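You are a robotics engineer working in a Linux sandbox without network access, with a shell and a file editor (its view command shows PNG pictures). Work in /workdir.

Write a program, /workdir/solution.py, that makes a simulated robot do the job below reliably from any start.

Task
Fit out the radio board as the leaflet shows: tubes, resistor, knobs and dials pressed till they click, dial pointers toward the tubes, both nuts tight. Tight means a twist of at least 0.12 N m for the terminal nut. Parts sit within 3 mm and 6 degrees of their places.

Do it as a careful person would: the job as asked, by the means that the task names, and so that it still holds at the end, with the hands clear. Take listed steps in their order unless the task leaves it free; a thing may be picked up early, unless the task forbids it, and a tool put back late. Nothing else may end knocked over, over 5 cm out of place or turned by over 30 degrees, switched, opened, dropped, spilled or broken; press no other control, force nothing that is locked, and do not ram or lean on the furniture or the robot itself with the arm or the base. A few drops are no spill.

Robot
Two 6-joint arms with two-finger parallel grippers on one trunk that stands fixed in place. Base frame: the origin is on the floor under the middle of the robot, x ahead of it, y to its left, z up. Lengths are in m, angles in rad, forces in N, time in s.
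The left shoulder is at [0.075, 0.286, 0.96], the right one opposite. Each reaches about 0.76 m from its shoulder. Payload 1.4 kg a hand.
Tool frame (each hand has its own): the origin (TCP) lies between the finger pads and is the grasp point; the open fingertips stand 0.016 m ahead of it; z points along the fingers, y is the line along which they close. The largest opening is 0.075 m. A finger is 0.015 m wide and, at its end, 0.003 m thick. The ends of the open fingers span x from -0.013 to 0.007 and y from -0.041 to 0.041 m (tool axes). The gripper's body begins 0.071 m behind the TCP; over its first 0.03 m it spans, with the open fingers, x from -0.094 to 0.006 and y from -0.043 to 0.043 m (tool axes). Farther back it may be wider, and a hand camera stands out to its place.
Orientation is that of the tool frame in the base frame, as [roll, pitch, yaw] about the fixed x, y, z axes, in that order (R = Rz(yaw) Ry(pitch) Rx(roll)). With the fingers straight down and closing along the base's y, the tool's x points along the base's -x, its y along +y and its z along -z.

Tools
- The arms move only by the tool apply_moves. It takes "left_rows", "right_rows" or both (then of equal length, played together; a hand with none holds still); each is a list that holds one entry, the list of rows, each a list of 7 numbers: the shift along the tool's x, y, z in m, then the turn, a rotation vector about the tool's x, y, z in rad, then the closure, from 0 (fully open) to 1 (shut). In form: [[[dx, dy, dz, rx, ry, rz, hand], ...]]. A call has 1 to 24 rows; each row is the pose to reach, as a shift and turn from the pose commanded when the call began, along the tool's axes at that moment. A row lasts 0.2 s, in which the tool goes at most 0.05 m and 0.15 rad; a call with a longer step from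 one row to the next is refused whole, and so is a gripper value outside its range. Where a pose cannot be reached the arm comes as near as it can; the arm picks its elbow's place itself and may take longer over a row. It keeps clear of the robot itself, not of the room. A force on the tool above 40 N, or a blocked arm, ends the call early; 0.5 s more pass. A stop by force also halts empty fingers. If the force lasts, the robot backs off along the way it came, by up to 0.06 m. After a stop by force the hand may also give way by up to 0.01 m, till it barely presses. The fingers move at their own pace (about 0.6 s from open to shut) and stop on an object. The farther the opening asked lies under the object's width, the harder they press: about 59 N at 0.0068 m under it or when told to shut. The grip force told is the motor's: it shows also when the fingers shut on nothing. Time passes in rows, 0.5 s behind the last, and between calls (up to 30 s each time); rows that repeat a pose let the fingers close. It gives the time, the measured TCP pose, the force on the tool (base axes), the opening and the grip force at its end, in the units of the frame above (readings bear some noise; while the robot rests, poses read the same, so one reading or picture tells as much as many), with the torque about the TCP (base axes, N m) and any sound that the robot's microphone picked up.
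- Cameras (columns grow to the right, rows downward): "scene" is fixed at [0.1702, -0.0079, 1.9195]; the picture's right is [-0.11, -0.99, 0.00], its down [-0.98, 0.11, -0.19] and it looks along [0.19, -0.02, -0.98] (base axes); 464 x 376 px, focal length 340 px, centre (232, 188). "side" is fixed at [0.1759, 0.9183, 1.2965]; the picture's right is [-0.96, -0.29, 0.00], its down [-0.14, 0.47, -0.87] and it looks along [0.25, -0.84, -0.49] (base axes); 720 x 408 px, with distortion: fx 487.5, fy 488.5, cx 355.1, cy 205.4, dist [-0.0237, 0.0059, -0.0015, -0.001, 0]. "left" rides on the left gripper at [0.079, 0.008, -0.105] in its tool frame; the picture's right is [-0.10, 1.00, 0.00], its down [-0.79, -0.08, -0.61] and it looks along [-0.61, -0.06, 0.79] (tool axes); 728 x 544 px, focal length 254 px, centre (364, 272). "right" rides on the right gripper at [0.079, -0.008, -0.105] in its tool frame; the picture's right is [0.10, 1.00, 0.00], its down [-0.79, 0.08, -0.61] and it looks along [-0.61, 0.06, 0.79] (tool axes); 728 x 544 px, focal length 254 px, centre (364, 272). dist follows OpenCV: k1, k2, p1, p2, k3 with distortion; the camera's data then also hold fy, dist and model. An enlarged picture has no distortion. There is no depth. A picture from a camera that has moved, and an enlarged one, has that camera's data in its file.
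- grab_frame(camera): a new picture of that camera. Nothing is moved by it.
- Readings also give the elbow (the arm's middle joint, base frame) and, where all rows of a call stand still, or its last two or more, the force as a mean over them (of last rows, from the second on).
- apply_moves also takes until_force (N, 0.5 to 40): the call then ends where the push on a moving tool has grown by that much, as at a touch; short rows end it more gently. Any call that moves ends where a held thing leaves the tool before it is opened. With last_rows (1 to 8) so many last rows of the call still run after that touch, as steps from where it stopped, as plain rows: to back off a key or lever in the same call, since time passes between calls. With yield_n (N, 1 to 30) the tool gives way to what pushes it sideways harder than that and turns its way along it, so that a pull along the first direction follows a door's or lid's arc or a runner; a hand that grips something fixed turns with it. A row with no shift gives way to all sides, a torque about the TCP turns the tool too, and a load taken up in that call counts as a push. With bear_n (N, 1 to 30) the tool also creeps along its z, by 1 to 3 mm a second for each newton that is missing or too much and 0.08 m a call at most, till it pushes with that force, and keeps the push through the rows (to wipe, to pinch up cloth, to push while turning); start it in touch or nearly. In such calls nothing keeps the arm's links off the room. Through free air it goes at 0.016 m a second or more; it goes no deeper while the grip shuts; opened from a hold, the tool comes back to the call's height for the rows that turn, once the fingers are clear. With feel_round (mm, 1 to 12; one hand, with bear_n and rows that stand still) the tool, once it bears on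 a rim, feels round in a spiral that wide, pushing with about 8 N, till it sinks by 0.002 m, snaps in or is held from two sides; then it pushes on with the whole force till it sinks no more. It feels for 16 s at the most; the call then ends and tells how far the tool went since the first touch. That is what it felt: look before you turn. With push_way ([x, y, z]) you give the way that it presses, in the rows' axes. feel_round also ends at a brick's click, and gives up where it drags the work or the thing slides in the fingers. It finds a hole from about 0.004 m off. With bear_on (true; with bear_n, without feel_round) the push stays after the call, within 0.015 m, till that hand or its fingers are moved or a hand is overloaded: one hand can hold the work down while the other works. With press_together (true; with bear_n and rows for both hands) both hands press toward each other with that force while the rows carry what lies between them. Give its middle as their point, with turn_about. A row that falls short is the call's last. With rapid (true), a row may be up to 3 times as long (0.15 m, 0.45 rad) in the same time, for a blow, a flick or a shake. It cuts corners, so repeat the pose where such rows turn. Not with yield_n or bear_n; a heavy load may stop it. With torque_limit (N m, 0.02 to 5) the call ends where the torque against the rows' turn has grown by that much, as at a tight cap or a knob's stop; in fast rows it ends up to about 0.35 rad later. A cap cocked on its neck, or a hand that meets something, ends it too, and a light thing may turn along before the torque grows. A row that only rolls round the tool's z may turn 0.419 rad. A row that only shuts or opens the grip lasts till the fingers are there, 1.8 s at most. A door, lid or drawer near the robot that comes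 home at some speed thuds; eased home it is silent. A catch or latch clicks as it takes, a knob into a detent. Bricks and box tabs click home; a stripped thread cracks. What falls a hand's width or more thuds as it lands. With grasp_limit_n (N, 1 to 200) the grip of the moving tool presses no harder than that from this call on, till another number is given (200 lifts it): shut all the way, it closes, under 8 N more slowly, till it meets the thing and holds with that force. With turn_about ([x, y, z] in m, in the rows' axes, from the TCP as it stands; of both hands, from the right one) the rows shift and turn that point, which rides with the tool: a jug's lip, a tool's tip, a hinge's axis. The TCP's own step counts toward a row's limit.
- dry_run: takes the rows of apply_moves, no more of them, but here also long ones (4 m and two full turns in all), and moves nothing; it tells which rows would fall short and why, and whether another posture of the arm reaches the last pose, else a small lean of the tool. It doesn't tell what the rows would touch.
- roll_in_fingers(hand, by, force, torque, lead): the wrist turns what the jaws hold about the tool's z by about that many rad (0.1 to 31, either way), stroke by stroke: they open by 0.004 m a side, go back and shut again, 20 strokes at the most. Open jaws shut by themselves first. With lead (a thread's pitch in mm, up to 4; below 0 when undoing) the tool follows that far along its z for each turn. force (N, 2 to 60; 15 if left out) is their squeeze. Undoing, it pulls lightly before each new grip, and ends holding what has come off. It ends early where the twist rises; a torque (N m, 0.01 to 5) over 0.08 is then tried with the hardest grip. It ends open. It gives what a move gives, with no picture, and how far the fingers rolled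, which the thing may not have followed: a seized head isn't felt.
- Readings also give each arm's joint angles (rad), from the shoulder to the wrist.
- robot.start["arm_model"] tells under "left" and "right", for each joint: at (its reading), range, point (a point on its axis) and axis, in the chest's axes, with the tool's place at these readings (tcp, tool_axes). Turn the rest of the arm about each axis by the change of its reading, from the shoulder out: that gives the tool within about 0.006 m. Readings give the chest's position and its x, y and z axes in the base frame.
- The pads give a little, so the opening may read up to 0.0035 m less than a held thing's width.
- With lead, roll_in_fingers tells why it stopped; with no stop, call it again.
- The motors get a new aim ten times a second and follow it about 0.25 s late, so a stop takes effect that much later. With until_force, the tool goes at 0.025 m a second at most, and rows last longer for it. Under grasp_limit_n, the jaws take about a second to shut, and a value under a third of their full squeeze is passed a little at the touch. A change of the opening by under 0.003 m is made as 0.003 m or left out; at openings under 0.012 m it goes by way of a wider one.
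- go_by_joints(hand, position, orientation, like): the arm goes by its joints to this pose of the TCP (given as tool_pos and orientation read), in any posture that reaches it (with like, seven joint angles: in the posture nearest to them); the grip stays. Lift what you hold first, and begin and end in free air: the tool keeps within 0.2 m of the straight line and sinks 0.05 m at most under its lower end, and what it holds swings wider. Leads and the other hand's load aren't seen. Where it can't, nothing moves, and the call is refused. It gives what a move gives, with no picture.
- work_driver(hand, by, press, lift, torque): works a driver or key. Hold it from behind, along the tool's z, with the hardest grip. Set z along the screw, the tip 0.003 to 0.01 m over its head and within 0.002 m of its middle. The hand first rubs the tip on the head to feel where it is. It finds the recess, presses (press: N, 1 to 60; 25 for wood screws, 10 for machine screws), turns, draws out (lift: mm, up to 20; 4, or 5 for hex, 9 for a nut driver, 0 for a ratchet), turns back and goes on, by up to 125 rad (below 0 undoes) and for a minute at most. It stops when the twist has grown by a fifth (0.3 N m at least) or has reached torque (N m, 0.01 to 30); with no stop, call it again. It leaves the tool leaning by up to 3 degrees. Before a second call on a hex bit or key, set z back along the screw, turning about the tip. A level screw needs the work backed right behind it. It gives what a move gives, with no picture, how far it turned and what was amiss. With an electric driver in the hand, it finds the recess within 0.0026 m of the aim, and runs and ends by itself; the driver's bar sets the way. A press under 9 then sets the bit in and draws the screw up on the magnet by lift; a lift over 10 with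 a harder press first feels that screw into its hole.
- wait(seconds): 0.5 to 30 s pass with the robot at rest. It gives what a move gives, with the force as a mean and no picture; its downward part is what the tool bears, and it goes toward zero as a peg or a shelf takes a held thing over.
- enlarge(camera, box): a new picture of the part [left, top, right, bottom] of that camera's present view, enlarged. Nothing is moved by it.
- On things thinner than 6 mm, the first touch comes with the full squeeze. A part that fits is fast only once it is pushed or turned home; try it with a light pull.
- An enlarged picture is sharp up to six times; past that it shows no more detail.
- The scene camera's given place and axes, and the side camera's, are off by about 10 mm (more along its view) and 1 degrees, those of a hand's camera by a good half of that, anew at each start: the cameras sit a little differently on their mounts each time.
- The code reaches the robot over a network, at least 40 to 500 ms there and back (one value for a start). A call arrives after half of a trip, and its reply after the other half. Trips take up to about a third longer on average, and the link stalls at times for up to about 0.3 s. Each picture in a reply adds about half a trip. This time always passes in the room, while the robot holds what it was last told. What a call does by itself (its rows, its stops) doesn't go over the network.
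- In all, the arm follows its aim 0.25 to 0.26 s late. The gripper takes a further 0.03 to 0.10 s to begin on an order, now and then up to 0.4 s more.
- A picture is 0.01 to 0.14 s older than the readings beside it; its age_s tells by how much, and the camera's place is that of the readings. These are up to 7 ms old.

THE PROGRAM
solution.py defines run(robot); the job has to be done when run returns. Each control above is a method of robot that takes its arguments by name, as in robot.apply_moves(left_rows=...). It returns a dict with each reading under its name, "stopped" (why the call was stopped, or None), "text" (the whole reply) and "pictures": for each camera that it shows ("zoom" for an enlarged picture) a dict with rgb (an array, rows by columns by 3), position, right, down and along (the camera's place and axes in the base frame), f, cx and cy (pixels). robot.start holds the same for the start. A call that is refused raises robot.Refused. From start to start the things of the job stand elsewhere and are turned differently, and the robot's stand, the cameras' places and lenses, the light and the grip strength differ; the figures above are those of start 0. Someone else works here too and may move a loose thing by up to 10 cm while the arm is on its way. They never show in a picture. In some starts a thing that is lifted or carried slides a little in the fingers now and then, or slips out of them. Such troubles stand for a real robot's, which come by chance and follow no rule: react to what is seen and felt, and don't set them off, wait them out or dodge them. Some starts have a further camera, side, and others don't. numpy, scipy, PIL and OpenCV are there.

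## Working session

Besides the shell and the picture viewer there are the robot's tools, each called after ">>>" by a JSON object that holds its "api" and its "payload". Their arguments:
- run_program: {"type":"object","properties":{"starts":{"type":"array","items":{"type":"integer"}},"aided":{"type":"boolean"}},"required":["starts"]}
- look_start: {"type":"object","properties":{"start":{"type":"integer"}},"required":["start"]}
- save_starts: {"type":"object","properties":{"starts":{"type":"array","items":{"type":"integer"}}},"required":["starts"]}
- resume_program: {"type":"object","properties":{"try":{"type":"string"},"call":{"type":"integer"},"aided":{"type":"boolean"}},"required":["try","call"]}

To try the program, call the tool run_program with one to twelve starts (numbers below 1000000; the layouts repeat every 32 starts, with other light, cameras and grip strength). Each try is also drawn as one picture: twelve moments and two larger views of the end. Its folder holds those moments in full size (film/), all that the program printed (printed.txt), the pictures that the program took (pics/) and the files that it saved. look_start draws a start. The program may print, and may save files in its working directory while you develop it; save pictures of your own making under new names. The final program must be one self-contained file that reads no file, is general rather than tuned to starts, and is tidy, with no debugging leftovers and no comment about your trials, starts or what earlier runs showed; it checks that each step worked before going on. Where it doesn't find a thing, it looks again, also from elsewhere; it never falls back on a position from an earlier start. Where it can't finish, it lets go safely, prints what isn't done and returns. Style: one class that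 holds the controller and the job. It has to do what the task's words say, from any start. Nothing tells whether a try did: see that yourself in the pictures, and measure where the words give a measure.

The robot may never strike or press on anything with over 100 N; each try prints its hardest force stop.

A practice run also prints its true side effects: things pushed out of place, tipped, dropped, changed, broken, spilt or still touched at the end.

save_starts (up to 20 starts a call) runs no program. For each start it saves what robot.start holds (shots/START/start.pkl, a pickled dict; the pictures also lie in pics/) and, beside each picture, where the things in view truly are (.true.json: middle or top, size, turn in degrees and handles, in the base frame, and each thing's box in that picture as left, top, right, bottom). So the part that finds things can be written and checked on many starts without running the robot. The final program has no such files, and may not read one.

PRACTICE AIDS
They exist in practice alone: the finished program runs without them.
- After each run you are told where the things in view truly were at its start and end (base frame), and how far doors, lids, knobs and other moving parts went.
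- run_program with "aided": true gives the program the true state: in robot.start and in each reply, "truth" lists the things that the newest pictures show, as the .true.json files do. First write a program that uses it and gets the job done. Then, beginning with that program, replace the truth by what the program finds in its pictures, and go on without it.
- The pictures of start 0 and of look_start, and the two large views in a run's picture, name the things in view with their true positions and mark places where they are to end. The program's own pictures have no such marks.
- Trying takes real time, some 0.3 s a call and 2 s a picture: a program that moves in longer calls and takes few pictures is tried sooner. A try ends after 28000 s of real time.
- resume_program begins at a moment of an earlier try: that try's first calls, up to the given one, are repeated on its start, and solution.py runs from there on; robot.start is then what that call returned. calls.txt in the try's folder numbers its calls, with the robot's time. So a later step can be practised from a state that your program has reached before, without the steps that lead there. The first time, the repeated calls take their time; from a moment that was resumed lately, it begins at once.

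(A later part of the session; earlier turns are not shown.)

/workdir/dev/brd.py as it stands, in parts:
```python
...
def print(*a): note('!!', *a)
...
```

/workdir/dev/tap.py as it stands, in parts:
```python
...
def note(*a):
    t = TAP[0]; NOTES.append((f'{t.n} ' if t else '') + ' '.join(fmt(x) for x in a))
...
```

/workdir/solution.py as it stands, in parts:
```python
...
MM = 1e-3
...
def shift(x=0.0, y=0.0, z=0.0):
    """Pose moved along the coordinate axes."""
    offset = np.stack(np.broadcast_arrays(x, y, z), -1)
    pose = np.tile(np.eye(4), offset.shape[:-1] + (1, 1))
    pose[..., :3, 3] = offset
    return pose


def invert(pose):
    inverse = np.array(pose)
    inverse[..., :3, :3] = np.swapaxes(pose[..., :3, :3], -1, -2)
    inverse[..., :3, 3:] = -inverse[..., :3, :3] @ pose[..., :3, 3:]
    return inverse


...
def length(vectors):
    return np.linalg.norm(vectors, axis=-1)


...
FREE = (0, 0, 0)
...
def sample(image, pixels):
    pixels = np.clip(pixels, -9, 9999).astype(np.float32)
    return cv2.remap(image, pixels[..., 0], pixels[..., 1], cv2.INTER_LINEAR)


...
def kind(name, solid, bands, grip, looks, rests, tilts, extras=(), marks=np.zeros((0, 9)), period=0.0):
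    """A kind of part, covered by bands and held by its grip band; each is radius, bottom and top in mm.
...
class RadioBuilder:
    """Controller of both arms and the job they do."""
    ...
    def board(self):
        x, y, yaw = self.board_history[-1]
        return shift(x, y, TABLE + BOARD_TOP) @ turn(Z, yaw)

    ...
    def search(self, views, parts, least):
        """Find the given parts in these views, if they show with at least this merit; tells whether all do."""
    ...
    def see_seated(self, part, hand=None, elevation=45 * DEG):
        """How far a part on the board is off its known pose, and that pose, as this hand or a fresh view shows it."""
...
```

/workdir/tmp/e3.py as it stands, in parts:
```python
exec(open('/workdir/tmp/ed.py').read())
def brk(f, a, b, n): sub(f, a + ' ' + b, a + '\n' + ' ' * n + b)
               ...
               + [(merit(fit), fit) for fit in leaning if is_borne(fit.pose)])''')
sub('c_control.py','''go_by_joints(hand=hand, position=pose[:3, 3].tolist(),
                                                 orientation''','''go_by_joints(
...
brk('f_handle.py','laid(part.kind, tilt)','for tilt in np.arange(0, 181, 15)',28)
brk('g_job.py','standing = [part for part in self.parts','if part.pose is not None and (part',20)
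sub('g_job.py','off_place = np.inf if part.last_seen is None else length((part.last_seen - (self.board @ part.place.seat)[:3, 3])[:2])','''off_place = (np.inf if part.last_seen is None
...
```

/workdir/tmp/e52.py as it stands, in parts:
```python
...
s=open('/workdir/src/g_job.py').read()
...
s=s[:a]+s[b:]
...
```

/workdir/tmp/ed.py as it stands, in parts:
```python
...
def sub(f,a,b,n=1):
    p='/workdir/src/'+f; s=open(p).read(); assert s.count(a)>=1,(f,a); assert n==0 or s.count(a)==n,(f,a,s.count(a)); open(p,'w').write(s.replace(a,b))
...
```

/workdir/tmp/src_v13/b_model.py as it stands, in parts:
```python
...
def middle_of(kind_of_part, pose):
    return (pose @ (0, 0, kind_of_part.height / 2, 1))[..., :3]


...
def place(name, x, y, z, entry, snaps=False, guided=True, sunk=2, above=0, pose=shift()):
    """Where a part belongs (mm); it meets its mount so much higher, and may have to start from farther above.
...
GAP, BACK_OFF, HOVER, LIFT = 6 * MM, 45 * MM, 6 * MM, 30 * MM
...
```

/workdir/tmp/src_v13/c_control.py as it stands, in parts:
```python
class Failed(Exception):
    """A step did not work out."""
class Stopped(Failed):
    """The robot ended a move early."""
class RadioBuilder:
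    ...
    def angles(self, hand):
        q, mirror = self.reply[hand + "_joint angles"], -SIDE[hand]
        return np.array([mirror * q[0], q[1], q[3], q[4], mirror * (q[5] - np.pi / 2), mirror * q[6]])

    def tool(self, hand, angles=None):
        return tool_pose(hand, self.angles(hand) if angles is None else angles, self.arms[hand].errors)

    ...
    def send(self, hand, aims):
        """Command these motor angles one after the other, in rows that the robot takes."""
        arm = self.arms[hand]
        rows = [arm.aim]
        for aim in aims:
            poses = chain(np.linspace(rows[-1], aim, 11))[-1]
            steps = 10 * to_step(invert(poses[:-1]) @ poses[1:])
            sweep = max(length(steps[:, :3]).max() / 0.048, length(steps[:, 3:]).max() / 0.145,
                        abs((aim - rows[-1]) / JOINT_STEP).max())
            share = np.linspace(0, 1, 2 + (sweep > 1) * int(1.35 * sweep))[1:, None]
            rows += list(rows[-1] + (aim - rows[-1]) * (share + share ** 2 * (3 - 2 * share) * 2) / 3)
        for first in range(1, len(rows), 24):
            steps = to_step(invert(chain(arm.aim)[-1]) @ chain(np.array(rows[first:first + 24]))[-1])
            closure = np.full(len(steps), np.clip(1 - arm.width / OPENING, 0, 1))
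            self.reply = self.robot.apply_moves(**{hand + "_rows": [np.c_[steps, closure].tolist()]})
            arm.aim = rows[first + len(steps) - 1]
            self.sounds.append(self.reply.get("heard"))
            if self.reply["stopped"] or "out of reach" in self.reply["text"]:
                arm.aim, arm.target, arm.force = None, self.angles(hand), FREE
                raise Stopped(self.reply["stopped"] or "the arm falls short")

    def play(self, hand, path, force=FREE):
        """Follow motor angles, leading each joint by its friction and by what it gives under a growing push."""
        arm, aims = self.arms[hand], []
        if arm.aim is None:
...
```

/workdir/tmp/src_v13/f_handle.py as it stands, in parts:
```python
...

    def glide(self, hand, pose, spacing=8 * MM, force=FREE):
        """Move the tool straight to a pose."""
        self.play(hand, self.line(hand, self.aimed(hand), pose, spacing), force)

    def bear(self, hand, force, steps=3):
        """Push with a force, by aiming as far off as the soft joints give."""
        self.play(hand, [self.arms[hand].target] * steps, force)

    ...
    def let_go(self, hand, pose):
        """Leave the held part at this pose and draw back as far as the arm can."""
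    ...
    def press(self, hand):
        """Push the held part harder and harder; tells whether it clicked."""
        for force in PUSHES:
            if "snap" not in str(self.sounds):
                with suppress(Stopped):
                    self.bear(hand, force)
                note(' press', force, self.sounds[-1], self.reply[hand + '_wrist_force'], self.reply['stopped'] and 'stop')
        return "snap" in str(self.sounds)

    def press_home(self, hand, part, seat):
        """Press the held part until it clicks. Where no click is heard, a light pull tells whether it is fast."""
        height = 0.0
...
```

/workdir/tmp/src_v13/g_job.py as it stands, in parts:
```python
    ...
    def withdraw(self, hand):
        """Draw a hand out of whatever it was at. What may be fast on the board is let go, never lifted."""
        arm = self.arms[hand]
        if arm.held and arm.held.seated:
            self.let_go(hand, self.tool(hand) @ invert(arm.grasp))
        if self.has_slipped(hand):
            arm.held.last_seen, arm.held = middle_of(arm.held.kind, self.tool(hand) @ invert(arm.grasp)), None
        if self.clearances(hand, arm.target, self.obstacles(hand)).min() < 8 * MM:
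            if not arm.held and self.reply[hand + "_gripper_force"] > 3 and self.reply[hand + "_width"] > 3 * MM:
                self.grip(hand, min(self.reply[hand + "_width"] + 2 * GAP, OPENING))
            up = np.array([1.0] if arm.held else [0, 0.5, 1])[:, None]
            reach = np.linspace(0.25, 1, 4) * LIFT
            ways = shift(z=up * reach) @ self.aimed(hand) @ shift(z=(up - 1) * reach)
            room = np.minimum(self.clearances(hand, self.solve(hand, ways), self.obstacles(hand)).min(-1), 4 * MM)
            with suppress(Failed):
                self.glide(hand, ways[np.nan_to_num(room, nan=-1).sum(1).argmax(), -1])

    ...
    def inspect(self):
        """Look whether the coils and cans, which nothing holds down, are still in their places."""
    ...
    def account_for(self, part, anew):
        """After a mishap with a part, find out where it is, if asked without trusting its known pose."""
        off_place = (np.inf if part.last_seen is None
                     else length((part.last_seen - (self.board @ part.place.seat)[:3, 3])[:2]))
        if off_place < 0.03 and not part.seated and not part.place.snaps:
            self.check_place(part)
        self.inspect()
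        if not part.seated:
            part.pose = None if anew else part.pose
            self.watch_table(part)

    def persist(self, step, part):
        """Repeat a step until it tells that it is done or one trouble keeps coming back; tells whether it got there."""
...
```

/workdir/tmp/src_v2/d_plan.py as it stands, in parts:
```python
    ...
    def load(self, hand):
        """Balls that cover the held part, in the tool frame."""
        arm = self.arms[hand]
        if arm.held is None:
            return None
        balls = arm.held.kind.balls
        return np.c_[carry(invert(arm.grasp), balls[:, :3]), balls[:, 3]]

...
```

```bash
cd /workdir && grep -n "PUSHES\|PATIENCE\|^LIFT\|^HOVER\|^BACK_OFF" src/*.py && grep -n "def see_seated" -A32 src/e_find.py && grep -n "def check_place" -A28 src/e_find.py && grep -n "def watch_table" -A40 src/e_find.py && grep -n "def locate" -A40 src/e_find.py && grep -n "PLACES" -B2 -A22 src/a_head.py src/b_model.py | head -120
```

```text
src/b_model.py:581:PATIENCE = 5400
src/b_model.py:589:PUSHES = ((0, 0, -13), (0, 0, -19), (0, 0, -25), (4, 0, -25), (0, 4, -25), (-4, 0, -25), (0, -4, -25), (0, 0, -31))
src/e_find.py:17:        if self.reply["time_s"] > PATIENCE:
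src/f_handle.py:197:        for force in PUSHES:
303:    def see_seated(self, part, hand=None, elevation=45 * DEG):
304-        """How far a part on the board is off its known pose, and that pose, as this hand or a fresh view shows it."""
305-        points = np.vstack([square_round(part.pose[:3, 3], 0.06), corners_of(part.kind, part.pose, 5 * MM)])
306-        view = self.hide_hand(self.look(hand, points)) if hand else self.view_of(points, elevation, (0.16, 0.4), [])
307-        seat = invert(self.board) @ part.pose
308-        expected = self.fit_board(view) @ seat
309-        # The mount holds it from the sides, which settles what one view leaves open.
310-        fit = fit_part(view, part.kind, expected, resting(part.kind, expected, 1, 3, 1.5, 3), (6, 3, 1.5, 1), 0.2 * MM)
311-        note('seated', S(invert(expected) @ fit.pose), fit.share)
312-        return invert(expected) @ fit.pose if fit.share > 0.42 else None, expected
313-
314-    def check_place(self, part, hand=None):
315-        """Look whether a part that nothing holds down sits in its place: with this hand, and then from lower down.
316-
317-        A view from straight above will not do: it shows no height, and a bare mount looks much like its part.
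318-        """
319-        part.pose = self.board @ part.place.seat
320-        slanting = hand and unit((self.camera(hand) - part.pose)[:3, 3])[2] < 0.9
321-        for witness, elevation, highest in ((hand if slanting else None, 45, 2.5 * MM), (None, 30, 3.5 * MM)):
322-            error, _ = self.see_seated(part, witness, elevation * DEG)
323-            if (error is not None and error[2, 3] < highest and length(error[:2, 3]) < 4.5 * MM
324-                    and error[2, 2] > np.cos(5 * DEG)):
325-                part.seated, part.last_seen = True, middle_of(part.kind, part.pose)
326-                return
327-        part.pose = None
314:    def check_place(self, part, hand=None):
315-        """Look whether a part that nothing holds down sits in its place: with this hand, and then from lower down.
316-
317-        A view from straight above will not do: it shows no height, and a bare mount looks much like its part.
318-        """
319-        part.pose = self.board @ part.place.seat
320-        slanting = hand and unit((self.camera(hand) - part.pose)[:3, 3])[2] < 0.9
321-        for witness, elevation, highest in ((hand if slanting else None, 45, 2.5 * MM), (None, 30, 3.5 * MM)):
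322-            error, _ = self.see_seated(part, witness, elevation * DEG)
323-            if (error is not None and error[2, 3] < highest and length(error[:2, 3]) < 4.5 * MM
324-                    and error[2, 2] > np.cos(5 * DEG)):
325-                part.seated, part.last_seen = True, middle_of(part.kind, part.pose)
326-                return
327-        part.pose = None
181:    def watch_table(self, needed=None):
182-        """Take a new overview and search for all loose parts that have left their places; one may be needed now."""
183-        before, self.scene = self.scene, self.overview()
184-        change, fresh = compare_views(before, self.scene)
185-        self.arrivals = sample(fresh, map_pixels(self.scene, TABLE + 0.02)) * self.table
186-        loose = [part for part in self.parts if not part.seated and part.last_seen is not None and part is not needed]
187-        self.verify([part for part in loose if part.pose is not None and change_on(self.scene, change, part) > 0.008])
188-        note('watch', [part.kind.name for part in loose if part.pose is None])
189-        if needed and not self.find_again(needed):
190-            # It may lie where another part is wrongly taken to be.
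191-            self.verify(loose)
192-            raise Failed("it is not to be found")
193-        for part in loose:
194-            if part.pose is None and not self.find_again(part):
195-                part.last_seen = None
196-
197-    def locate(self, part):
198-        """Make sure where and how a loose part lies."""
199-        self.verify([part])
200-        if part.pose is None:
201-            self.watch_table(part)
202-
203-    def refit(self, view, kind_of_part, pose):
204-        """Fit a resting part closely, near a known pose."""
205-        return fit_part(view, kind_of_part, pose, resting(kind_of_part, pose, 4, 1, 0.4, 6), (7, 4, 2, 1), 0.3 * MM)
206-
207-    def fit_board(self, view):
208-        """The board's pose as it shows in a view, whatever may hide some of it."""
209-        arm, clear = self.arms[view.hand], view.clear.copy()
210-        self.hide_hand(view)
211-        for part in self.parts:
212-            pose = self.tool(view.hand, view.angles) @ invert(arm.grasp) if part is arm.held else part.pose
213-            for item in [] if pose is None else blocks_of(part.kind, pose):
214-                hide(view, block_points(item))
215-        for guess, spread, reaches in [(shift(), 3, ())] + [(shake, 8, (14, 9)) for shake in SHAKES]:
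216-            fit = fit_edges([view], board_edges, self.board @ guess, certainty(spread, spread, 2, 0.4, 0.4, spread / 6),
217-                            reaches + (6, 3, 1.5, 0.8, 0.5))
218-            note('  board', S(invert(self.board) @ fit.pose), fit.share, fit.count)
219-            if fit.share > 0.35 or fit.sought < 40:
220-                view.clear = clear
221-                if fit.share <= 0.35:
197:    def locate(self, part):
198-        """Make sure where and how a loose part lies."""
199-        self.verify([part])
200-        if part.pose is None:
201-            self.watch_table(part)
202-
203-    def refit(self, view, kind_of_part, pose):
204-        """Fit a resting part closely, near a known pose."""
205-        return fit_part(view, kind_of_part, pose, resting(kind_of_part, pose, 4, 1, 0.4, 6), (7, 4, 2, 1), 0.3 * MM)
206-
207-    def fit_board(self, view):
208-        """The board's pose as it shows in a view, whatever may hide some of it."""
209-        arm, clear = self.arms[view.hand], view.clear.copy()
210-        self.hide_hand(view)
211-        for part in self.parts:
212-            pose = self.tool(view.hand, view.angles) @ invert(arm.grasp) if part is arm.held else part.pose
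213-            for item in [] if pose is None else blocks_of(part.kind, pose):
214-                hide(view, block_points(item))
215-        for guess, spread, reaches in [(shift(), 3, ())] + [(shake, 8, (14, 9)) for shake in SHAKES]:
216-            fit = fit_edges([view], board_edges, self.board @ guess, certainty(spread, spread, 2, 0.4, 0.4, spread / 6),
217-                            reaches + (6, 3, 1.5, 0.8, 0.5))
218-            note('  board', S(invert(self.board) @ fit.pose), fit.share, fit.count)
219-            if fit.share > 0.35 or fit.sought < 40:
220-                view.clear = clear
221-                if fit.share <= 0.35:
222-                    return self.board
223-                if length((fit.pose - self.board)[:2, 3]) > 7 * MM:
224-                    self.move_board(fit.pose)
225-                return fit.pose
226-        self.board_lost = True
227-        raise Failed("the board does not show where it was")
228-
229-    def see_held(self, hand, around=None):
230-        """Measure how the part sits in the fingers, in a view that also shows the surroundings of a point."""
231-        arm = self.arms[hand]
232-        kind_of_part = arm.held.kind
233-        points = corners_of(kind_of_part, self.tool(hand) @ invert(arm.grasp), 8 * MM)
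234-        view = self.look(hand, points if around is None else np.vstack([points, square_round(around, 0.06)]))
235-        tool, taken = self.tool(hand, view.angles), invert(arm.first_grasp)
236-
237-        def fit_near(along, slide=6.0, swivel=8.0, reaches=(12, 7, 4, 2, 1, 0.6)):
src/b_model.py-75-BOARD_TOP = 0.0243
src/b_model.py-76-SOCKETS = [(x, 64) for x in (-140, -70, 0, 70, 140)]
src/b_model.py:77:COIL_PLACES = [(-105, 0), (0, 0), (105, 0)]
src/b_model.py-78-SHAFTS = [(-113, -70), (113, -70), (-50, -62), (50, -62)]
src/b_model.py-79-POSTS = [(-168, -4), (-168, -66)]
src/b_model.py-80-CLIPS = (159.7, -35.8)
src/b_model.py-81-SOCKET = turned((22.8, 0, BLACK), (22.8, 3.3, BLACK), (21.6, 4.5, BLACK), (18.7, 4.5, SHINY), (18.7, 19.7, CREAM),
src/b_model.py-82-                (15.3, 19.7, BLACK), (15.3, 4, BLACK))
src/b_model.py-83-SOCKET_SPAN = 37.4 * MM
src/b_model.py-84-SHAFT = turned((8.3, 0, SHINY), (8.3, 2.6, WHITE), (7.8, 3.3, WHITE), (3, 3.3, BRASS), (3, 12.9, BRASS),
src/b_model.py-85-               (1.7, 14.4, BRASS), (0, 14.4, BRASS))
src/b_model.py-86-POST = turned((8.9, 0, BLACK), (8.9, 6.5, BLACK), (8, 7.5, BLACK), (2.8, 7.5, BRASS), (2.8, 17, BRASS),
src/b_model.py-87-              (1.9, 18.6, BRASS), (0, 18.6, BRASS))
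src/b_model.py-88-COIL_BASE = {colour: turned((20.7, 0, CREAM), (20.8, 7.5, CREAM), (19.2, 9.7, CREAM), (18.2, 9.7, colour),
src/b_model.py-89-                            (13.5, 9.7, CREAM), (0, 9.7, CREAM)) for colour in (GREEN, RED, BLUE)}
src/b_model.py-90-PIN_HOLE = turned((4, 9.7, CREAM), (2.5, 9.7, BLACK), (0, 9.7, BLACK))
src/b_model.py-91-FIXTURES = ([(SOCKET, x, y) for x, y in SOCKETS] + [(SHAFT, x, y) for x, y in SHAFTS] + [(POST, x, y) for x, y in POSTS]
src/b_model.py:92:            + [(COIL_BASE[colour], x, y) for colour, (x, y) in zip((GREEN, RED, BLUE), COIL_PLACES)]
src/b_model.py:93:            + [(PIN_HOLE, x + pin, y) for x, y in COIL_PLACES for pin in (-8, 8)])
src/b_model.py-94-PRINT = np.subtract(MAHOGANY, WHITE)
src/b_model.py-95-POINTER_MARK = outline_edges([(0, 24.2, 0), (4, 32.8, 0), (-4, 32.8, 0)], PRINT)
src/b_model.py-96-TICK_MARK = outline_edges([(0.4, 26.5, 0), (0.4, 30, 0), (-0.4, 30, 0), (-0.4, 26.5, 0)], PRINT, 1)
src/b_model.py-97-MARKS = np.vstack([carry_edges(shift(x * MM, -62 * MM) @ turn(Z, 15 * DEG * k), TICK_MARK if k else POINTER_MARK)
src/b_model.py-98-                   for x in (-50, 50) for k in range(-5, 6)])
src/b_model.py-99-
src/b_model.py-100-
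src/b_model.py-101-def board_edges(eye):
src/b_model.py-102-    return np.vstack([MARKS] + [carry_edges(shift(x * MM, y * MM), solid_edges(
src/b_model.py-103-        solid, eye - (x * MM, y * MM, 0), MAHOGANY, 4 * MM)) for solid, x, y in FIXTURES])
src/b_model.py-104-
src/b_model.py-105-
src/b_model.py-106-def to_view(picture):
src/b_model.py-107-    """A picture's colours, its camera as told and a mask of the pixels that may be used."""
src/b_model.py-108-    pose = shift(*picture["position"])
src/b_model.py-109-    pose[:3, :3] = Rotation.from_matrix(np.array([picture[key] for key in ("right", "down", "along")]).T).as_matrix()
src/b_model.py-110-    clear = np.zeros(picture["rgb"].shape[:2], np.uint8)
src/b_model.py-111-    clear[3:-3, 3:-3] = 255
src/b_model.py-112-    return SimpleNamespace(pose=pose, focal=picture["f"], centre=np.array([picture["cx"], picture["cy"]]), clear=clear,
src/b_model.py-113-                           image=np.sqrt(picture["rgb"].astype(np.float32) / 255 + 0.01))
src/b_model.py-114-
src/b_model.py-115-
--
src/b_model.py-243-    grey = np.log(view.image.mean(-1))
src/b_model.py-244-    patterns = []
src/b_model.py:245:    for places, radius, height, sign in ((SOCKETS, 15, 14, -1), (COIL_PLACES, 20, 10, 1), (SHAFTS, 8, 3, 1)):
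src/b_model.py-246-        pixels = map_pixels(view, TABLE + BOARD_TOP + height * MM)
src/b_model.py-247-        above, cells = sample(grey, pixels), radius * MM / CELL
src/b_model.py-248-        blob = sign * (blur(above, 0.5 * cells) - blur(above, 1.1 * cells))
src/b_model.py-249-        slope = np.hypot(*np.gradient(blur(above, 0.8 * cells))) * cells
src/b_model.py-250-        evidence = np.clip((blob - slope) / 0.06, 0, 1) * (sample(view.clear, pixels) == 255)
src/b_model.py-251-        patterns += [(blur(cv2.dilate(evidence, np.ones((5, 5))), 1.5), x * MM, y * MM) for x, y in places]
src/b_model.py-252-    in_reach = (MAP_X < 0.68) & (abs(MAP_Y) < 0.35)
src/b_model.py-253-    return [shift(z=BOARD_TOP) @ pose for _, pose in match(lambda _: patterns, np.arange(0, 360, 2) * DEG, in_reach, 4)]
src/b_model.py-254-
src/b_model.py-255-
src/b_model.py-256-def search_board(view, guesses):
src/b_model.py-257-    """Fit the board from rough guesses, shaking them a little until one fit is convincing."""
src/b_model.py-258-    shakes = np.random.default_rng(0).normal(size=(8, 6)) * np.repeat([4 * MM, 2.5 * DEG], 3) * (1, 1, 2, 1, 1, 0.3)
src/b_model.py-259-    best = None
src/b_model.py-260-    for shake in [np.zeros(6), *shakes]:
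src/b_model.py-261-        for guess in guesses:
src/b_model.py-262-            fit = fit_edges([view], board_edges, guess @ to_pose(shake), certainty(15, 15, 15, 3, 3, 3),
src/b_model.py-263-                            (9, 7, 5, 4, 3, 2, 1.5, 1))
src/b_model.py-264-            if best is None or fit.count > best.count:
src/b_model.py-265-                best = fit
src/b_model.py-266-            if best.share > 0.48 and best.count > 60:
src/b_model.py-267-                return best
--
src/b_model.py-337-               for x in (-17, 17) for y, half, top in ((-6.8, 1.4, 13.2), (6.8, 1.4, 13.2), (0, 8, 7.5))]
src/b_model.py-338-BOARD_BLOCKS = ([block(shift(), 0.19, 0.1, -BOARD_TOP, 0)] + CLIP_BLOCKS
src/b_model.py:339:                + [peg(x, y, 20, 20) for x, y in SOCKETS] + [peg(x, y, 21.5, 10) for x, y in COIL_PLACES]
src/b_model.py-340-                + [peg(x, y, 3, 14.5) for x, y in SHAFTS] + [peg(x, y, 3, 18.6) for x, y in POSTS]
src/b_model.py-341-                + [peg(x, y, 9, 7.5) for x, y in POSTS])
src/b_model.py-342-
src/b_model.py-343-
src/b_model.py-344-# The parts. Their frames lie in the middle of their feet, z along their axes.
src/b_model.py-345-def kind(name, solid, bands, grip, looks, rests, tilts, extras=(), marks=np.zeros((0, 9)), period=0.0):
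src/b_model.py-346-    """A kind of part, covered by bands and held by its grip band; each is radius, bottom and top in mm.
src/b_model.py-347-
src/b_model.py-348-    Rests are the poses in which it is laid out. Tilts (degrees) are all at which it stays on a level top,
src/b_model.py-349-    each with how far off it may be let go. Extras are further solids with their x in mm.
src/b_model.py-350-    The period is the turn after which it looks the same.
src/b_model.py-351-    """
src/b_model.py-352-    balls = [(0, 0, height, radius) for radius, bottom, top in bands for height in
src/b_model.py-353-             np.linspace(bottom + min(radius, top - bottom) / 2, top - min(radius, top - bottom) / 2, 3)]
src/b_model.py-354-    return SimpleNamespace(name=name, solid=solid, extras=extras, marks=marks, period=period, grip=np.array(grip) * MM,
src/b_model.py-355-                           looks=looks, rests=rests, tilts=np.array(list(tilts.items())) * DEG,
src/b_model.py-356-                           blocks=[peg(0, 0, radius, top, bottom) for radius, bottom, top in bands],
src/b_model.py-357-                           balls=np.array(balls) * MM, height=bands[-1][2] * MM, radius=max(bands)[0] * MM)
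src/b_model.py-358-
src/b_model.py-359-
src/b_model.py-360-def lying(middle, radius, tilt=90):
src/b_model.py-361-    """Rest pose of a part on its side, this far along its axis over the origin."""
--
src/b_model.py-569-
src/b_model.py-570-ON_ITS_SIDE = turn(Y, np.pi / 2) @ shift(z=-KINDS["resistor"].height / 2)
src/b_model.py:571:PLACES = ([place("silvered tube", *SOCKETS[k], 5.7, 14, snaps=True) for k in (0, 1, 2, 4)]
src/b_model.py-572-          + [place("amber tube", *SOCKETS[3], 5.7, 14, snaps=True)]
src/b_model.py:573:          + [place(colour + " coil", *spot, 1.2, 8.9) for colour, spot in zip(("green", "red", "blue"), COIL_PLACES)]
src/b_model.py:574:          + [place("can", *COIL_PLACES[k], 0, 9.7, sunk=10, above=57) for k in (0, 2)]
src/b_model.py-575-          + [place("resistor", *CLIPS, 12.5, 5, snaps=True, guided=False, pose=ON_ITS_SIDE)]
src/b_model.py-576-          + [place("nut", *spot, 13.2, 5.4) for spot in POSTS]
src/b_model.py-577-          + [place(name, *spot, 3.8, 10.6, snaps=True) for name, spot in zip(("knob", "knob", "dial", "dial"), SHAFTS)])
src/b_model.py-578-THREAD, PITCH, NOTCHES = 6 * MM, 1 * MM, 48
src/b_model.py-579-TWIST, AMPLE_TWIST = 0.12, 0.2
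src/b_model.py-580-# Seconds after which the job is given up.
src/b_model.py-581-PATIENCE = 5400
src/b_model.py-582-GAP, BACK_OFF, HOVER, LIFT = 6 * MM, 45 * MM, 6 * MM, 30 * MM
src/b_model.py-583-# Where a mount may truly lie from where it is seen, along and across the line of sight, and how likely that is.
src/b_model.py-584-AIMS = np.array(grid(np.linspace(-3, 3, 13), np.linspace(-1.5, 1.5, 7), (0,))).T * MM
src/b_model.py-585-CHANCES = np.exp(-0.5 * length(AIMS / (1.6 * MM, 0.7 * MM, 1)) ** 2)
src/b_model.py-586-# Spins that are tried in turn where a coil's pins only bite.
src/b_model.py-587-SPINS = np.array([0, 5, -5, 9, -9, 2, 13, -13]) * DEG
src/b_model.py-588-# Pushes that follow each other until a part clicks; those from the sides free one that jams.
src/b_model.py-589-PUSHES = ((0, 0, -13), (0, 0, -19), (0, 0, -25), (4, 0, -25), (0, 4, -25), (-4, 0, -25), (0, -4, -25), (0, 0, -31))
src/b_model.py-590-# The hands can work on places that lie between these distances ahead; the board slides under about this push.
src/b_model.py-591-NEAREST, FARTHEST, BOARD_DRAG = 0.25, 0.615, 12.0
src/b_model.py-592-TRUNK = ([block(shift(-0.1, 0), 0.268, 0.5, 0.82, 0.893), block(shift(-0.1, 0), 0.24, 0.5, 0, 0.893)]
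src/b_model.py-593-         + [block(shift(0.06, y), 0, 0, 0, 1.04, 0.064) for y in (-0.3, 0.3)])
src/b_model.py-594-# Tool places (x, y to the arm's side, heading, lean) that overlook the table's middle and all of it.
```

```bash
cd /workdir && ls; ls tries | tail -14; d=$(ls -d tries/*56011* | head -1); cat $d/printed.txt; tail -5 $d/calls.txt
```

```text
__pycache__
dev
mk.sh
mkfinal.sh
mont.py
pics
runs
shots
solution.py
src
start0
tmp
truth.pyls: cannot access 'tries': No such file or directory
ls: cannot access 'tries/*56011*': No such file or directory
cat: /printed.txt: No such file or directory
tail: cannot open '/calls.txt' for reading: No such file or directory
```

```bash
cd /workdir && ls runs | tail -14; d=$(ls -d runs/*042*56011* runs/042*/*56011* 2>/dev/null| head -1); echo $d; cat $d/printed.txt; tail -5 $d/calls.txt; sed -n 10,40p src/e_find.py; sed -n 140,182p src/e_find.py; sed -n 229,303p src/e_find.py
```

```text
041_start213
041_start219
041_start222
042_start13521
042_start23246
042_start26966
042_start27174
042_start28931
042_start40023
042_start56011
042_start66863
042_start75225
042_start83628
043_start56011
runs/042_start56011
silvered tube: stopped in row 4 (left hand): the arm was blocked; the commanded pose is now the measured one
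blue coil: it does not show in the fingers
resistor: it does not click
resistor: the way leads out of reach
resistor: the arm falls short
resistor: it is no longer where it was
resistor: it is no longer where it was
resistor: it is no longer where it was
resistor: it is no longer where it was
resistor: it is no longer where it was
Not done: resistor, nut, nut, knob, knob, dial, dial
1147 2191.8 s enlarge
1148 2193.4 s apply_moves
1149 2195.5 s apply_moves
1150 2195.8 s enlarge
1151 2201.0 s apply_moves
                if not np.isnan(angles).any() and self.clearances(hand, angles, self.obstacles(hand)).min() > 15 * MM:
                    self.travel(hand, angles)
                    views.append(self.hide_hand(self.look(hand, box=WIDE)))
        return views

    def view_of(self, points, elevation, distance, earlier, shunned=np.zeros(3)):
        """Go and look at these points from about this elevation, not from a shunned side nor as in earlier views."""
        if self.reply["time_s"] > PATIENCE:
            raise Failed("it takes too long")
        middle = points.mean(0)

        def cost(rays):
            alike = sum(np.maximum(unit(rays) @ unit(view.pose[:3, 3] - middle) - 0.75, 0) for view in earlier)
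            return (2 * abs(np.arcsin(unit(rays)[:, 2]) - elevation) + 4 * length(rays) + 6 * alike
                    + 3 * np.maximum(unit(rays) @ shunned, 0))

        _, angles, hand = min((self.vantage(hand, middle, cost, distance) for hand in SIDE), key=first_of)
        if angles is None:
            raise Failed("there is no place to look from")
        self.travel(hand, angles)
        return self.hide_hand(self.look(hand, points))

    def search(self, views, parts, least):
        """Find the given parts in these views, if they show with at least this merit; tells whether all do."""
        fixed = self.walls + [place_block(self.board, BOARD_BLOCKS[0])]
        for view in views:
            view.wood, view.usual = wood_map(view, self.table, fixed + self.racks)
        maps = {height * MM: tint_maps(views, height * MM) for height in (7, 17, 35, 60)}
        for part in parts:
            part.pose = None
        found = search_parts(views, maps, [part.kind.name for part in parts], self.table, fixed + self.part_blocks(),
            for elevation in (60, 42, 42):
                views.append(self.view_of(square_round(np.r_[point[:2], TABLE + 0.025], reach),
                                          elevation * DEG, (0.18, 0.4), views))
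        return views

    def identify(self, part, points):
        """Tells whether a part lies near one of these points, in whatever way. A doubtful pose has to show twice."""
        kind_of_part, part.pose = part.kind, None
        things = [item for item in self.things() if not any(item is rack for rack in self.racks)]
        leads = [(0.6, point, np.inf, 2) for point in points]
        while leads:
            _, point, earlier, looks_left = leads.pop(np.argmax([lead[0] for lead in leads]))
            self.doubt += 0.06 * (length((MAP - point)[..., :2]) < 0.035) * looks_left
            views = self.views_round(point, 0.6 * kind_of_part.height + 0.035)
            share, pose = find_pose(views, kind_of_part, point, things, self.racks) if len(views) > 1 else (0, None)
            note('identify', point * 1e3, share, pose is not None and (middle_of(part.kind, pose) * 1e3, np.arccos(pose[2, 2].clip(-1, 1)) / DEG))
            if share > 0.42:
                point, spine = middle_of(kind_of_part, pose), carry(pose, kind_of_part.balls[:, :3])
                if share > 0.7 or (share > 0.53 and abs(spine - earlier).max() < 6 * MM):
                    part.pose, part.last_seen = pose, point
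                    return True
                leads += [(share, point, spine, looks_left - 1)] if looks_left else []
        return False

    def find_again(self, part):
        """Search for a lost part; tells whether it was found."""
        for points in self.likely_places(part):
            if part.pose is not None and self.examine(part):
                return True
            if self.identify(part, points):
                if part.kind.period:
                    self.examine(part)
                return True
        return False

    def verify(self, parts):
        """Forget the poses of those of these parts that a close look does not bear out."""
        for part in parts:
            if part.pose is not None and not self.examine(part):
                part.pose = None

    def watch_table(self, needed=None):
        """Take a new overview and search for all loose parts that have left their places; one may be needed now."""
    def see_held(self, hand, around=None):
        """Measure how the part sits in the fingers, in a view that also shows the surroundings of a point."""
        arm = self.arms[hand]
        kind_of_part = arm.held.kind
        points = corners_of(kind_of_part, self.tool(hand) @ invert(arm.grasp), 8 * MM)
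        view = self.look(hand, points if around is None else np.vstack([points, square_round(around, 0.06)]))
        tool, taken = self.tool(hand, view.angles), invert(arm.first_grasp)

        def fit_near(along, slide=6.0, swivel=8.0, reaches=(12, 7, 4, 2, 1, 0.6)):
            return fit_part(view, kind_of_part, tool @ taken @ shift(z=along),
                            reframe(certainty(slide, 1.5, slide, 0.7, swivel, 0.7), taken), reaches, 0.3 * MM)

        steady, slid = fit_near(0, 1.5, 0.6, (4, 2, 1, 0.6)), fit_near(0)
        for far in map(fit_near, (-12 * MM, 12 * MM) if steady.share < 0.65 else ()):
            slid = far if far.share > max(slid.share, 0.72) else slid
        # A loose fit always finds a few edges more; the farther it has strayed, the more it has to gain.
        strayed = abs(to_step(invert(steady.pose) @ slid.pose)[:5] / (4 * MM, 4 * MM, 6 * MM, 4 * DEG, 4 * DEG)).max()
        fit = slid if slid.share > steady.share + np.interp(strayed, (0.5, 1), (0.07, 0.16)) else steady
        lead, spun = find_spin(view, kind_of_part, fit.pose) if len(kind_of_part.marks) else (0, fit.pose)
        spin = heading_of(invert(fit.pose) @ spun)
        spin = turn(Z, -spin * (0.4 if abs(spin) < 7 * DEG else 1) * (lead > 8))
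        note('  held', S(arm.first_grasp @ invert(tool) @ fit.pose @ invert(spin)), (steady.share, slid.share), lead, kind_of_part.name)
        if fit.share < 0.33:
            raise Failed("it does not show in the fingers")
        arm.grasp = spin @ invert(fit.pose) @ tool
        arm.first_grasp = arm.grasp if fit is slid else spin @ arm.first_grasp
        return view

    def posture_to_show(self, hand):
        """Motor angles that turn the foot of the held part toward the camera of the other, parked hand."""
        arm, draw, count = self.arms[hand], self.random.uniform, 60000
        camera, foot = self.camera(OTHER[hand], PARKED), invert(arm.grasp)
        rays = unit(np.c_[draw(-1.15, 1.15, count), draw(-0.85, -0.2, count), np.ones(count)])
        tools = shift(*carry(camera, rays * draw(0.2, 0.34, (count, 1))).T) @ to_pose(
            np.c_[0 * rays, Rotation.random(count, self.random).as_rotvec()]) @ arm.grasp
        angles, sight = self.solve(hand, tools), unit((arm.grasp @ invert(tools) @ camera)[:, :3, 3])
        costs = (6 * abs(np.arccos(-sight[:, 2]) - 35 * DEG) + 0.4 * length(angles - arm.target)
                 + np.exp(-np.minimum(angles - LOWEST, HIGHEST - angles) / 0.12).sum(1))
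        best = np.argsort(costs)[:np.isfinite(costs).sum()]
        best = best[self.clearances(hand, angles[best], self.obstacles(hand)).min(1) > 18 * MM][:300]
        if not len(best):
            raise Failed("there is no room to show its pins")
        lines, balls = carry(foot, sight[best, None] * np.linspace(0.02, 0.2, 10)[:, None]), hand_balls(arm.width)
        hidden = (length(lines[:, :, None] - balls[:, :3]) - balls[:, 3]).min((1, 2)) < 8 * MM
        return angles[best[np.argmin(hidden)]]

    def see_pins(self, hand):
        """Measure the spin of a held coil with the other hand's camera: from its own, the coil hides its pins."""
        arm = self.arms[hand]
        kind_of_part, reversals = arm.held.kind, 0
        for _ in range(4):
            self.travel(hand, self.posture_to_show(hand))
            pose = self.tool(hand) @ invert(arm.grasp)
            view = self.hide_hand(self.look(OTHER[hand], corners_of(kind_of_part, pose, 15 * MM)))
            fit = fit_edges([view], lambda eye: solid_edges(kind_of_part.solid, eye, np.array(SHINY), 1.5 * MM), pose,
                            resting(kind_of_part, pose, 6, 6, 2, 2), (14, 9, 5, 3, 1.5, 1), 0.3 * MM)
            lead, spun = max((find_spin(view, kind_of_part, fit.pose @ shift(z=along * MM))
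                              for along in (0, -0.75, -1.5)), key=first_of)
            spin = turn(Z, -heading_of(invert(pose) @ spun))
            note('pins', S(invert(pose) @ fit.pose), fit.share, lead, heading_of(spin) / DEG)
            if fit.share > 0.4 and lead > 4:
                arm.grasp, arm.first_grasp = spin @ arm.grasp, spin @ arm.first_grasp
                return
            reversals += fit.share > 0.4 and is_reversed(view, kind_of_part, fit.pose)
            if reversals > 2:
                arm.grasp, arm.first_grasp = END_FOR_END @ arm.grasp, END_FOR_END @ arm.first_grasp
                raise Failed("it is held the wrong way round")
        raise Failed("its pins do not show")

    def measure(self, hand, seat):
        """Where the held part is, in the board's frame."""
        view = self.see_held(hand, (self.board @ seat)[:3, 3])
        return invert(self.fit_board(view)) @ self.tool(hand, view.angles) @ invert(self.arms[hand].grasp)

    def see_seated(self, part, hand=None, elevation=45 * DEG):
```

```bash
cd /workdir && grep -n "^FREE\|FREE =\|def middle_of" -A2 src/*.py | head; cat > tmp/e_v2.py <<'EOF'
exec(open('/workdir/tmp/ed.py').read())
sub('c_control.py', '''                raise Stopped(self.reply["stopped"] or "the arm falls short")
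''', '''                raise Stopped(self.reply["stopped"] or "the arm falls short")
        if not np.any(arm.force) and length((self.tool(hand, arm.aim) - self.tool(hand))[:3, 3]) > ASTRAY:
            arm.aim, arm.target = None, self.angles(hand)
            raise Failed("the hand is not where it was sent")
''')
sub('b_model.py', '''(-4, 0, -25), (0, -4, -25), (0, 0, -31))''', '''(-4, 0, -25), (0, -4, -25))''')
sub('b_model.py', '''GAP, BACK_OFF, HOVER, LIFT = 6 * MM, 45 * MM, 6 * MM, 30 * MM
''', '''GAP, BACK_OFF, HOVER, LIFT, ASTRAY = 6 * MM, 45 * MM, 6 * MM, 30 * MM, 100 * MM
''')
sub('f_handle.py', '''    def glide(self, hand, pose, spacing=8 * MM, force=FREE):
''', '''    def is_at_place(self, hand):
        """Whether the held part is in its mount or just over it."""
        arm, part = self.arms[hand], self.arms[hand].held
        here, there = self.tool(hand) @ invert(arm.grasp), self.board @ part.place.seat
        return length(middle_of(part.kind, here) - middle_of(part.kind, there)) < part.place.entry + LIFT

    def glide(self, hand, pose, spacing=8 * MM, force=FREE):
''')
sub('f_handle.py', '''                note(' press', force, self.sounds[-1], self.reply[hand + '_wrist_force'], self.reply['stopped'] and 'stop')
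''', '''                note(' press', force, self.sounds[-1], self.reply[hand + '_wrist_force'], self.reply['stopped'] and 'stop')
                if "snap" not in str(self.sounds) and not self.is_at_place(hand):
                    self.bear(hand, FREE)
                    raise Failed("it has come off its mount")
''')
sub('g_job.py', '''        if arm.held and arm.held.seated:
            self.let_go(hand, self.tool(hand) @ invert(arm.grasp))
''', '''        if arm.held and not self.is_at_place(hand):
            arm.held.seated = False
        if arm.held and arm.held.seated:
            self.let_go(hand, self.tool(hand) @ invert(arm.grasp))
''')
sub('g_job.py', '''        self.inspect()
        if not part.seated:
            part.pose = None if anew else part.pose
''', '''        self.inspect()
        if anew and part.seated and part.pose is not None:
            part.seated = any(self.see_seated(part)[0] is not None for _ in range(2))
        if not part.seated:
            part.pose = None if anew else part.pose
''')
EOF
python tmp/e_v2.py && ./mkfinal.sh && diff tmp/final_v1.py solution.py; grep -n "def place(" -A12 src/b_model.py; grep -n "def middle_of" -A4 src/*.py
```

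```text
src/a_head.py:115:FREE = (0, 0, 0)
src/a_head.py-116-PARKED = np.array([0, -0.29, 2.0, 1.44, 0, 0])
src/a_head.py-117-# Spread of an arm's errors: joint offsets, sag, foot pose and camera mount.
--
src/b_model.py:516:def middle_of(kind_of_part, pose):
src/b_model.py-517-    return (pose @ (0, 0, kind_of_part.height / 2, 1))[..., :3]
src/b_model.py-518-
unused globals set()
unused methods set()
undefined self attrs set() unread set()
2470 lines; over 120: 0 over 130: []
756c756
< GAP, BACK_OFF, HOVER, LIFT = 6 * MM, 45 * MM, 6 * MM, 30 * MM
---
> GAP, BACK_OFF, HOVER, LIFT, ASTRAY = 6 * MM, 45 * MM, 6 * MM, 30 * MM, 100 * MM
763c763
< PUSHES = ((0, 0, -13), (0, 0, -19), (0, 0, -25), (4, 0, -25), (0, 4, -25), (-4, 0, -25), (0, -4, -25), (0, 0, -31))
---
> PUSHES = ((0, 0, -13), (0, 0, -19), (0, 0, -25), (4, 0, -25), (0, 4, -25), (-4, 0, -25), (0, -4, -25))
1147a1148,1150
>         if not np.any(arm.force) and length((self.tool(hand, arm.aim) - self.tool(hand))[:3, 3]) > ASTRAY:
>             arm.aim, arm.target = None, self.angles(hand)
>             raise Failed("the hand is not where it was sent")
1957a1961,1966
>     def is_at_place(self, hand):
>         """Whether the held part is in its mount or just over it."""
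>         arm, part = self.arms[hand], self.arms[hand].held
>         here, there = self.tool(hand) @ invert(arm.grasp), self.board @ part.place.seat
>         return length(middle_of(part.kind, here) - middle_of(part.kind, there)) < part.place.entry + LIFT
> 
2134a2144,2146
>                 if "snap" not in str(self.sounds) and not self.is_at_place(hand):
>                     self.bear(hand, FREE)
>                     raise Failed("it has come off its mount")
2254a2267,2268
>         if arm.held and not self.is_at_place(hand):
>             arm.held.seated = False
2305a2320,2321
>         if anew and part.seated and part.pose is not None:
>             part.seated = any(self.see_seated(part)[0] is not None for _ in range(2))
558:def place(name, x, y, z, entry, snaps=False, guided=True, sunk=2, above=0, pose=shift()):
559-    """Where a part belongs (mm); it meets its mount so much higher, and may have to start from farther above.
560-
561-    It is sunk some way into the mount by sight. From there on most mounts guide their part:
562-    they bite below one height and have caught it for sure below another.
563-    """
564-    bite, catch = (0.9, 4.4) if KINDS[name].extras else (1.3, max(2.5, 0.32 * entry))
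565-    return SimpleNamespace(kind=KINDS[name], seat=shift(x * MM, y * MM, z * MM) @ pose, entry=entry * MM, snaps=snaps,
566-                           guided=guided, lowered=(entry - sunk) * MM, headroom=(max(entry, above) + 12) * MM,
567-                           biting=(entry - bite) * MM, caught=(entry - catch) * MM)
568-
569-
570-ON_ITS_SIDE = turn(Y, np.pi / 2) @ shift(z=-KINDS["resistor"].height / 2)
src/b_model.py:516:def middle_of(kind_of_part, pose):
src/b_model.py-517-    return (pose @ (0, 0, kind_of_part.height / 2, 1))[..., :3]
src/b_model.py-518-
src/b_model.py-519-
src/b_model.py-520-def blocks_of(kind_of_part, pose):
```

```bash
cd /workdir && python - <<'EOF'
import solution as s, numpy as np, pickle, glob
from types import SimpleNamespace
start = pickle.load(open(sorted(glob.glob('shots/*/start.pkl'))[0],'rb'))
class R: pass
r=R(); r.start=start; r.Refused=RuntimeError
b=s.RadioBuilder(r)
b.board_history=[np.array([0.45,0,0.3])]
for part in b.parts:
    arm=b.arms['left']; arm.held=part
    out=[]
    for dz in (0,0.01,0.15):
        arm.grasp=s.invert(s.shift(z=dz)@b.board@part.place.seat)@b.tool('left')
        out.append(bool(b.is_at_place('left')))
    print(part.kind.name,out)
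EOF
cp solution.py tmp/final_v2.py; cp -r src tmp/src_v14
python - <<'EOF'
import random, glob, re
tried={int(re.search(r'start(\d+)',d).group(1)) for d in glob.glob('/workdir/runs/*start*')}
r=random.SystemRandom(); st=sorted(32*r.randrange(10,3000)+l for l in r.sample(range(32),10))
print(st, [x%32 for x in st], set(st)&tried)
EOF
```

```text
silvered tube [True, True, False]
silvered tube [True, True, False]
silvered tube [True, True, False]
silvered tube [True, True, False]
amber tube [True, True, False]
green coil [True, True, False]
red coil [True, True, False]
blue coil [True, True, False]
can [True, True, False]
can [True, True, False]
resistor [True, True, False]
nut [True, True, False]
nut [True, True, False]
knob [True, True, False]
knob [True, True, False]
dial [True, True, False]
dial [True, True, False]
[13768, 25351, 26981, 46560, 61144, 62681, 67772, 68522, 79778, 87322] [8, 7, 5, 0, 24, 25, 28, 10, 2, 26] set()
```

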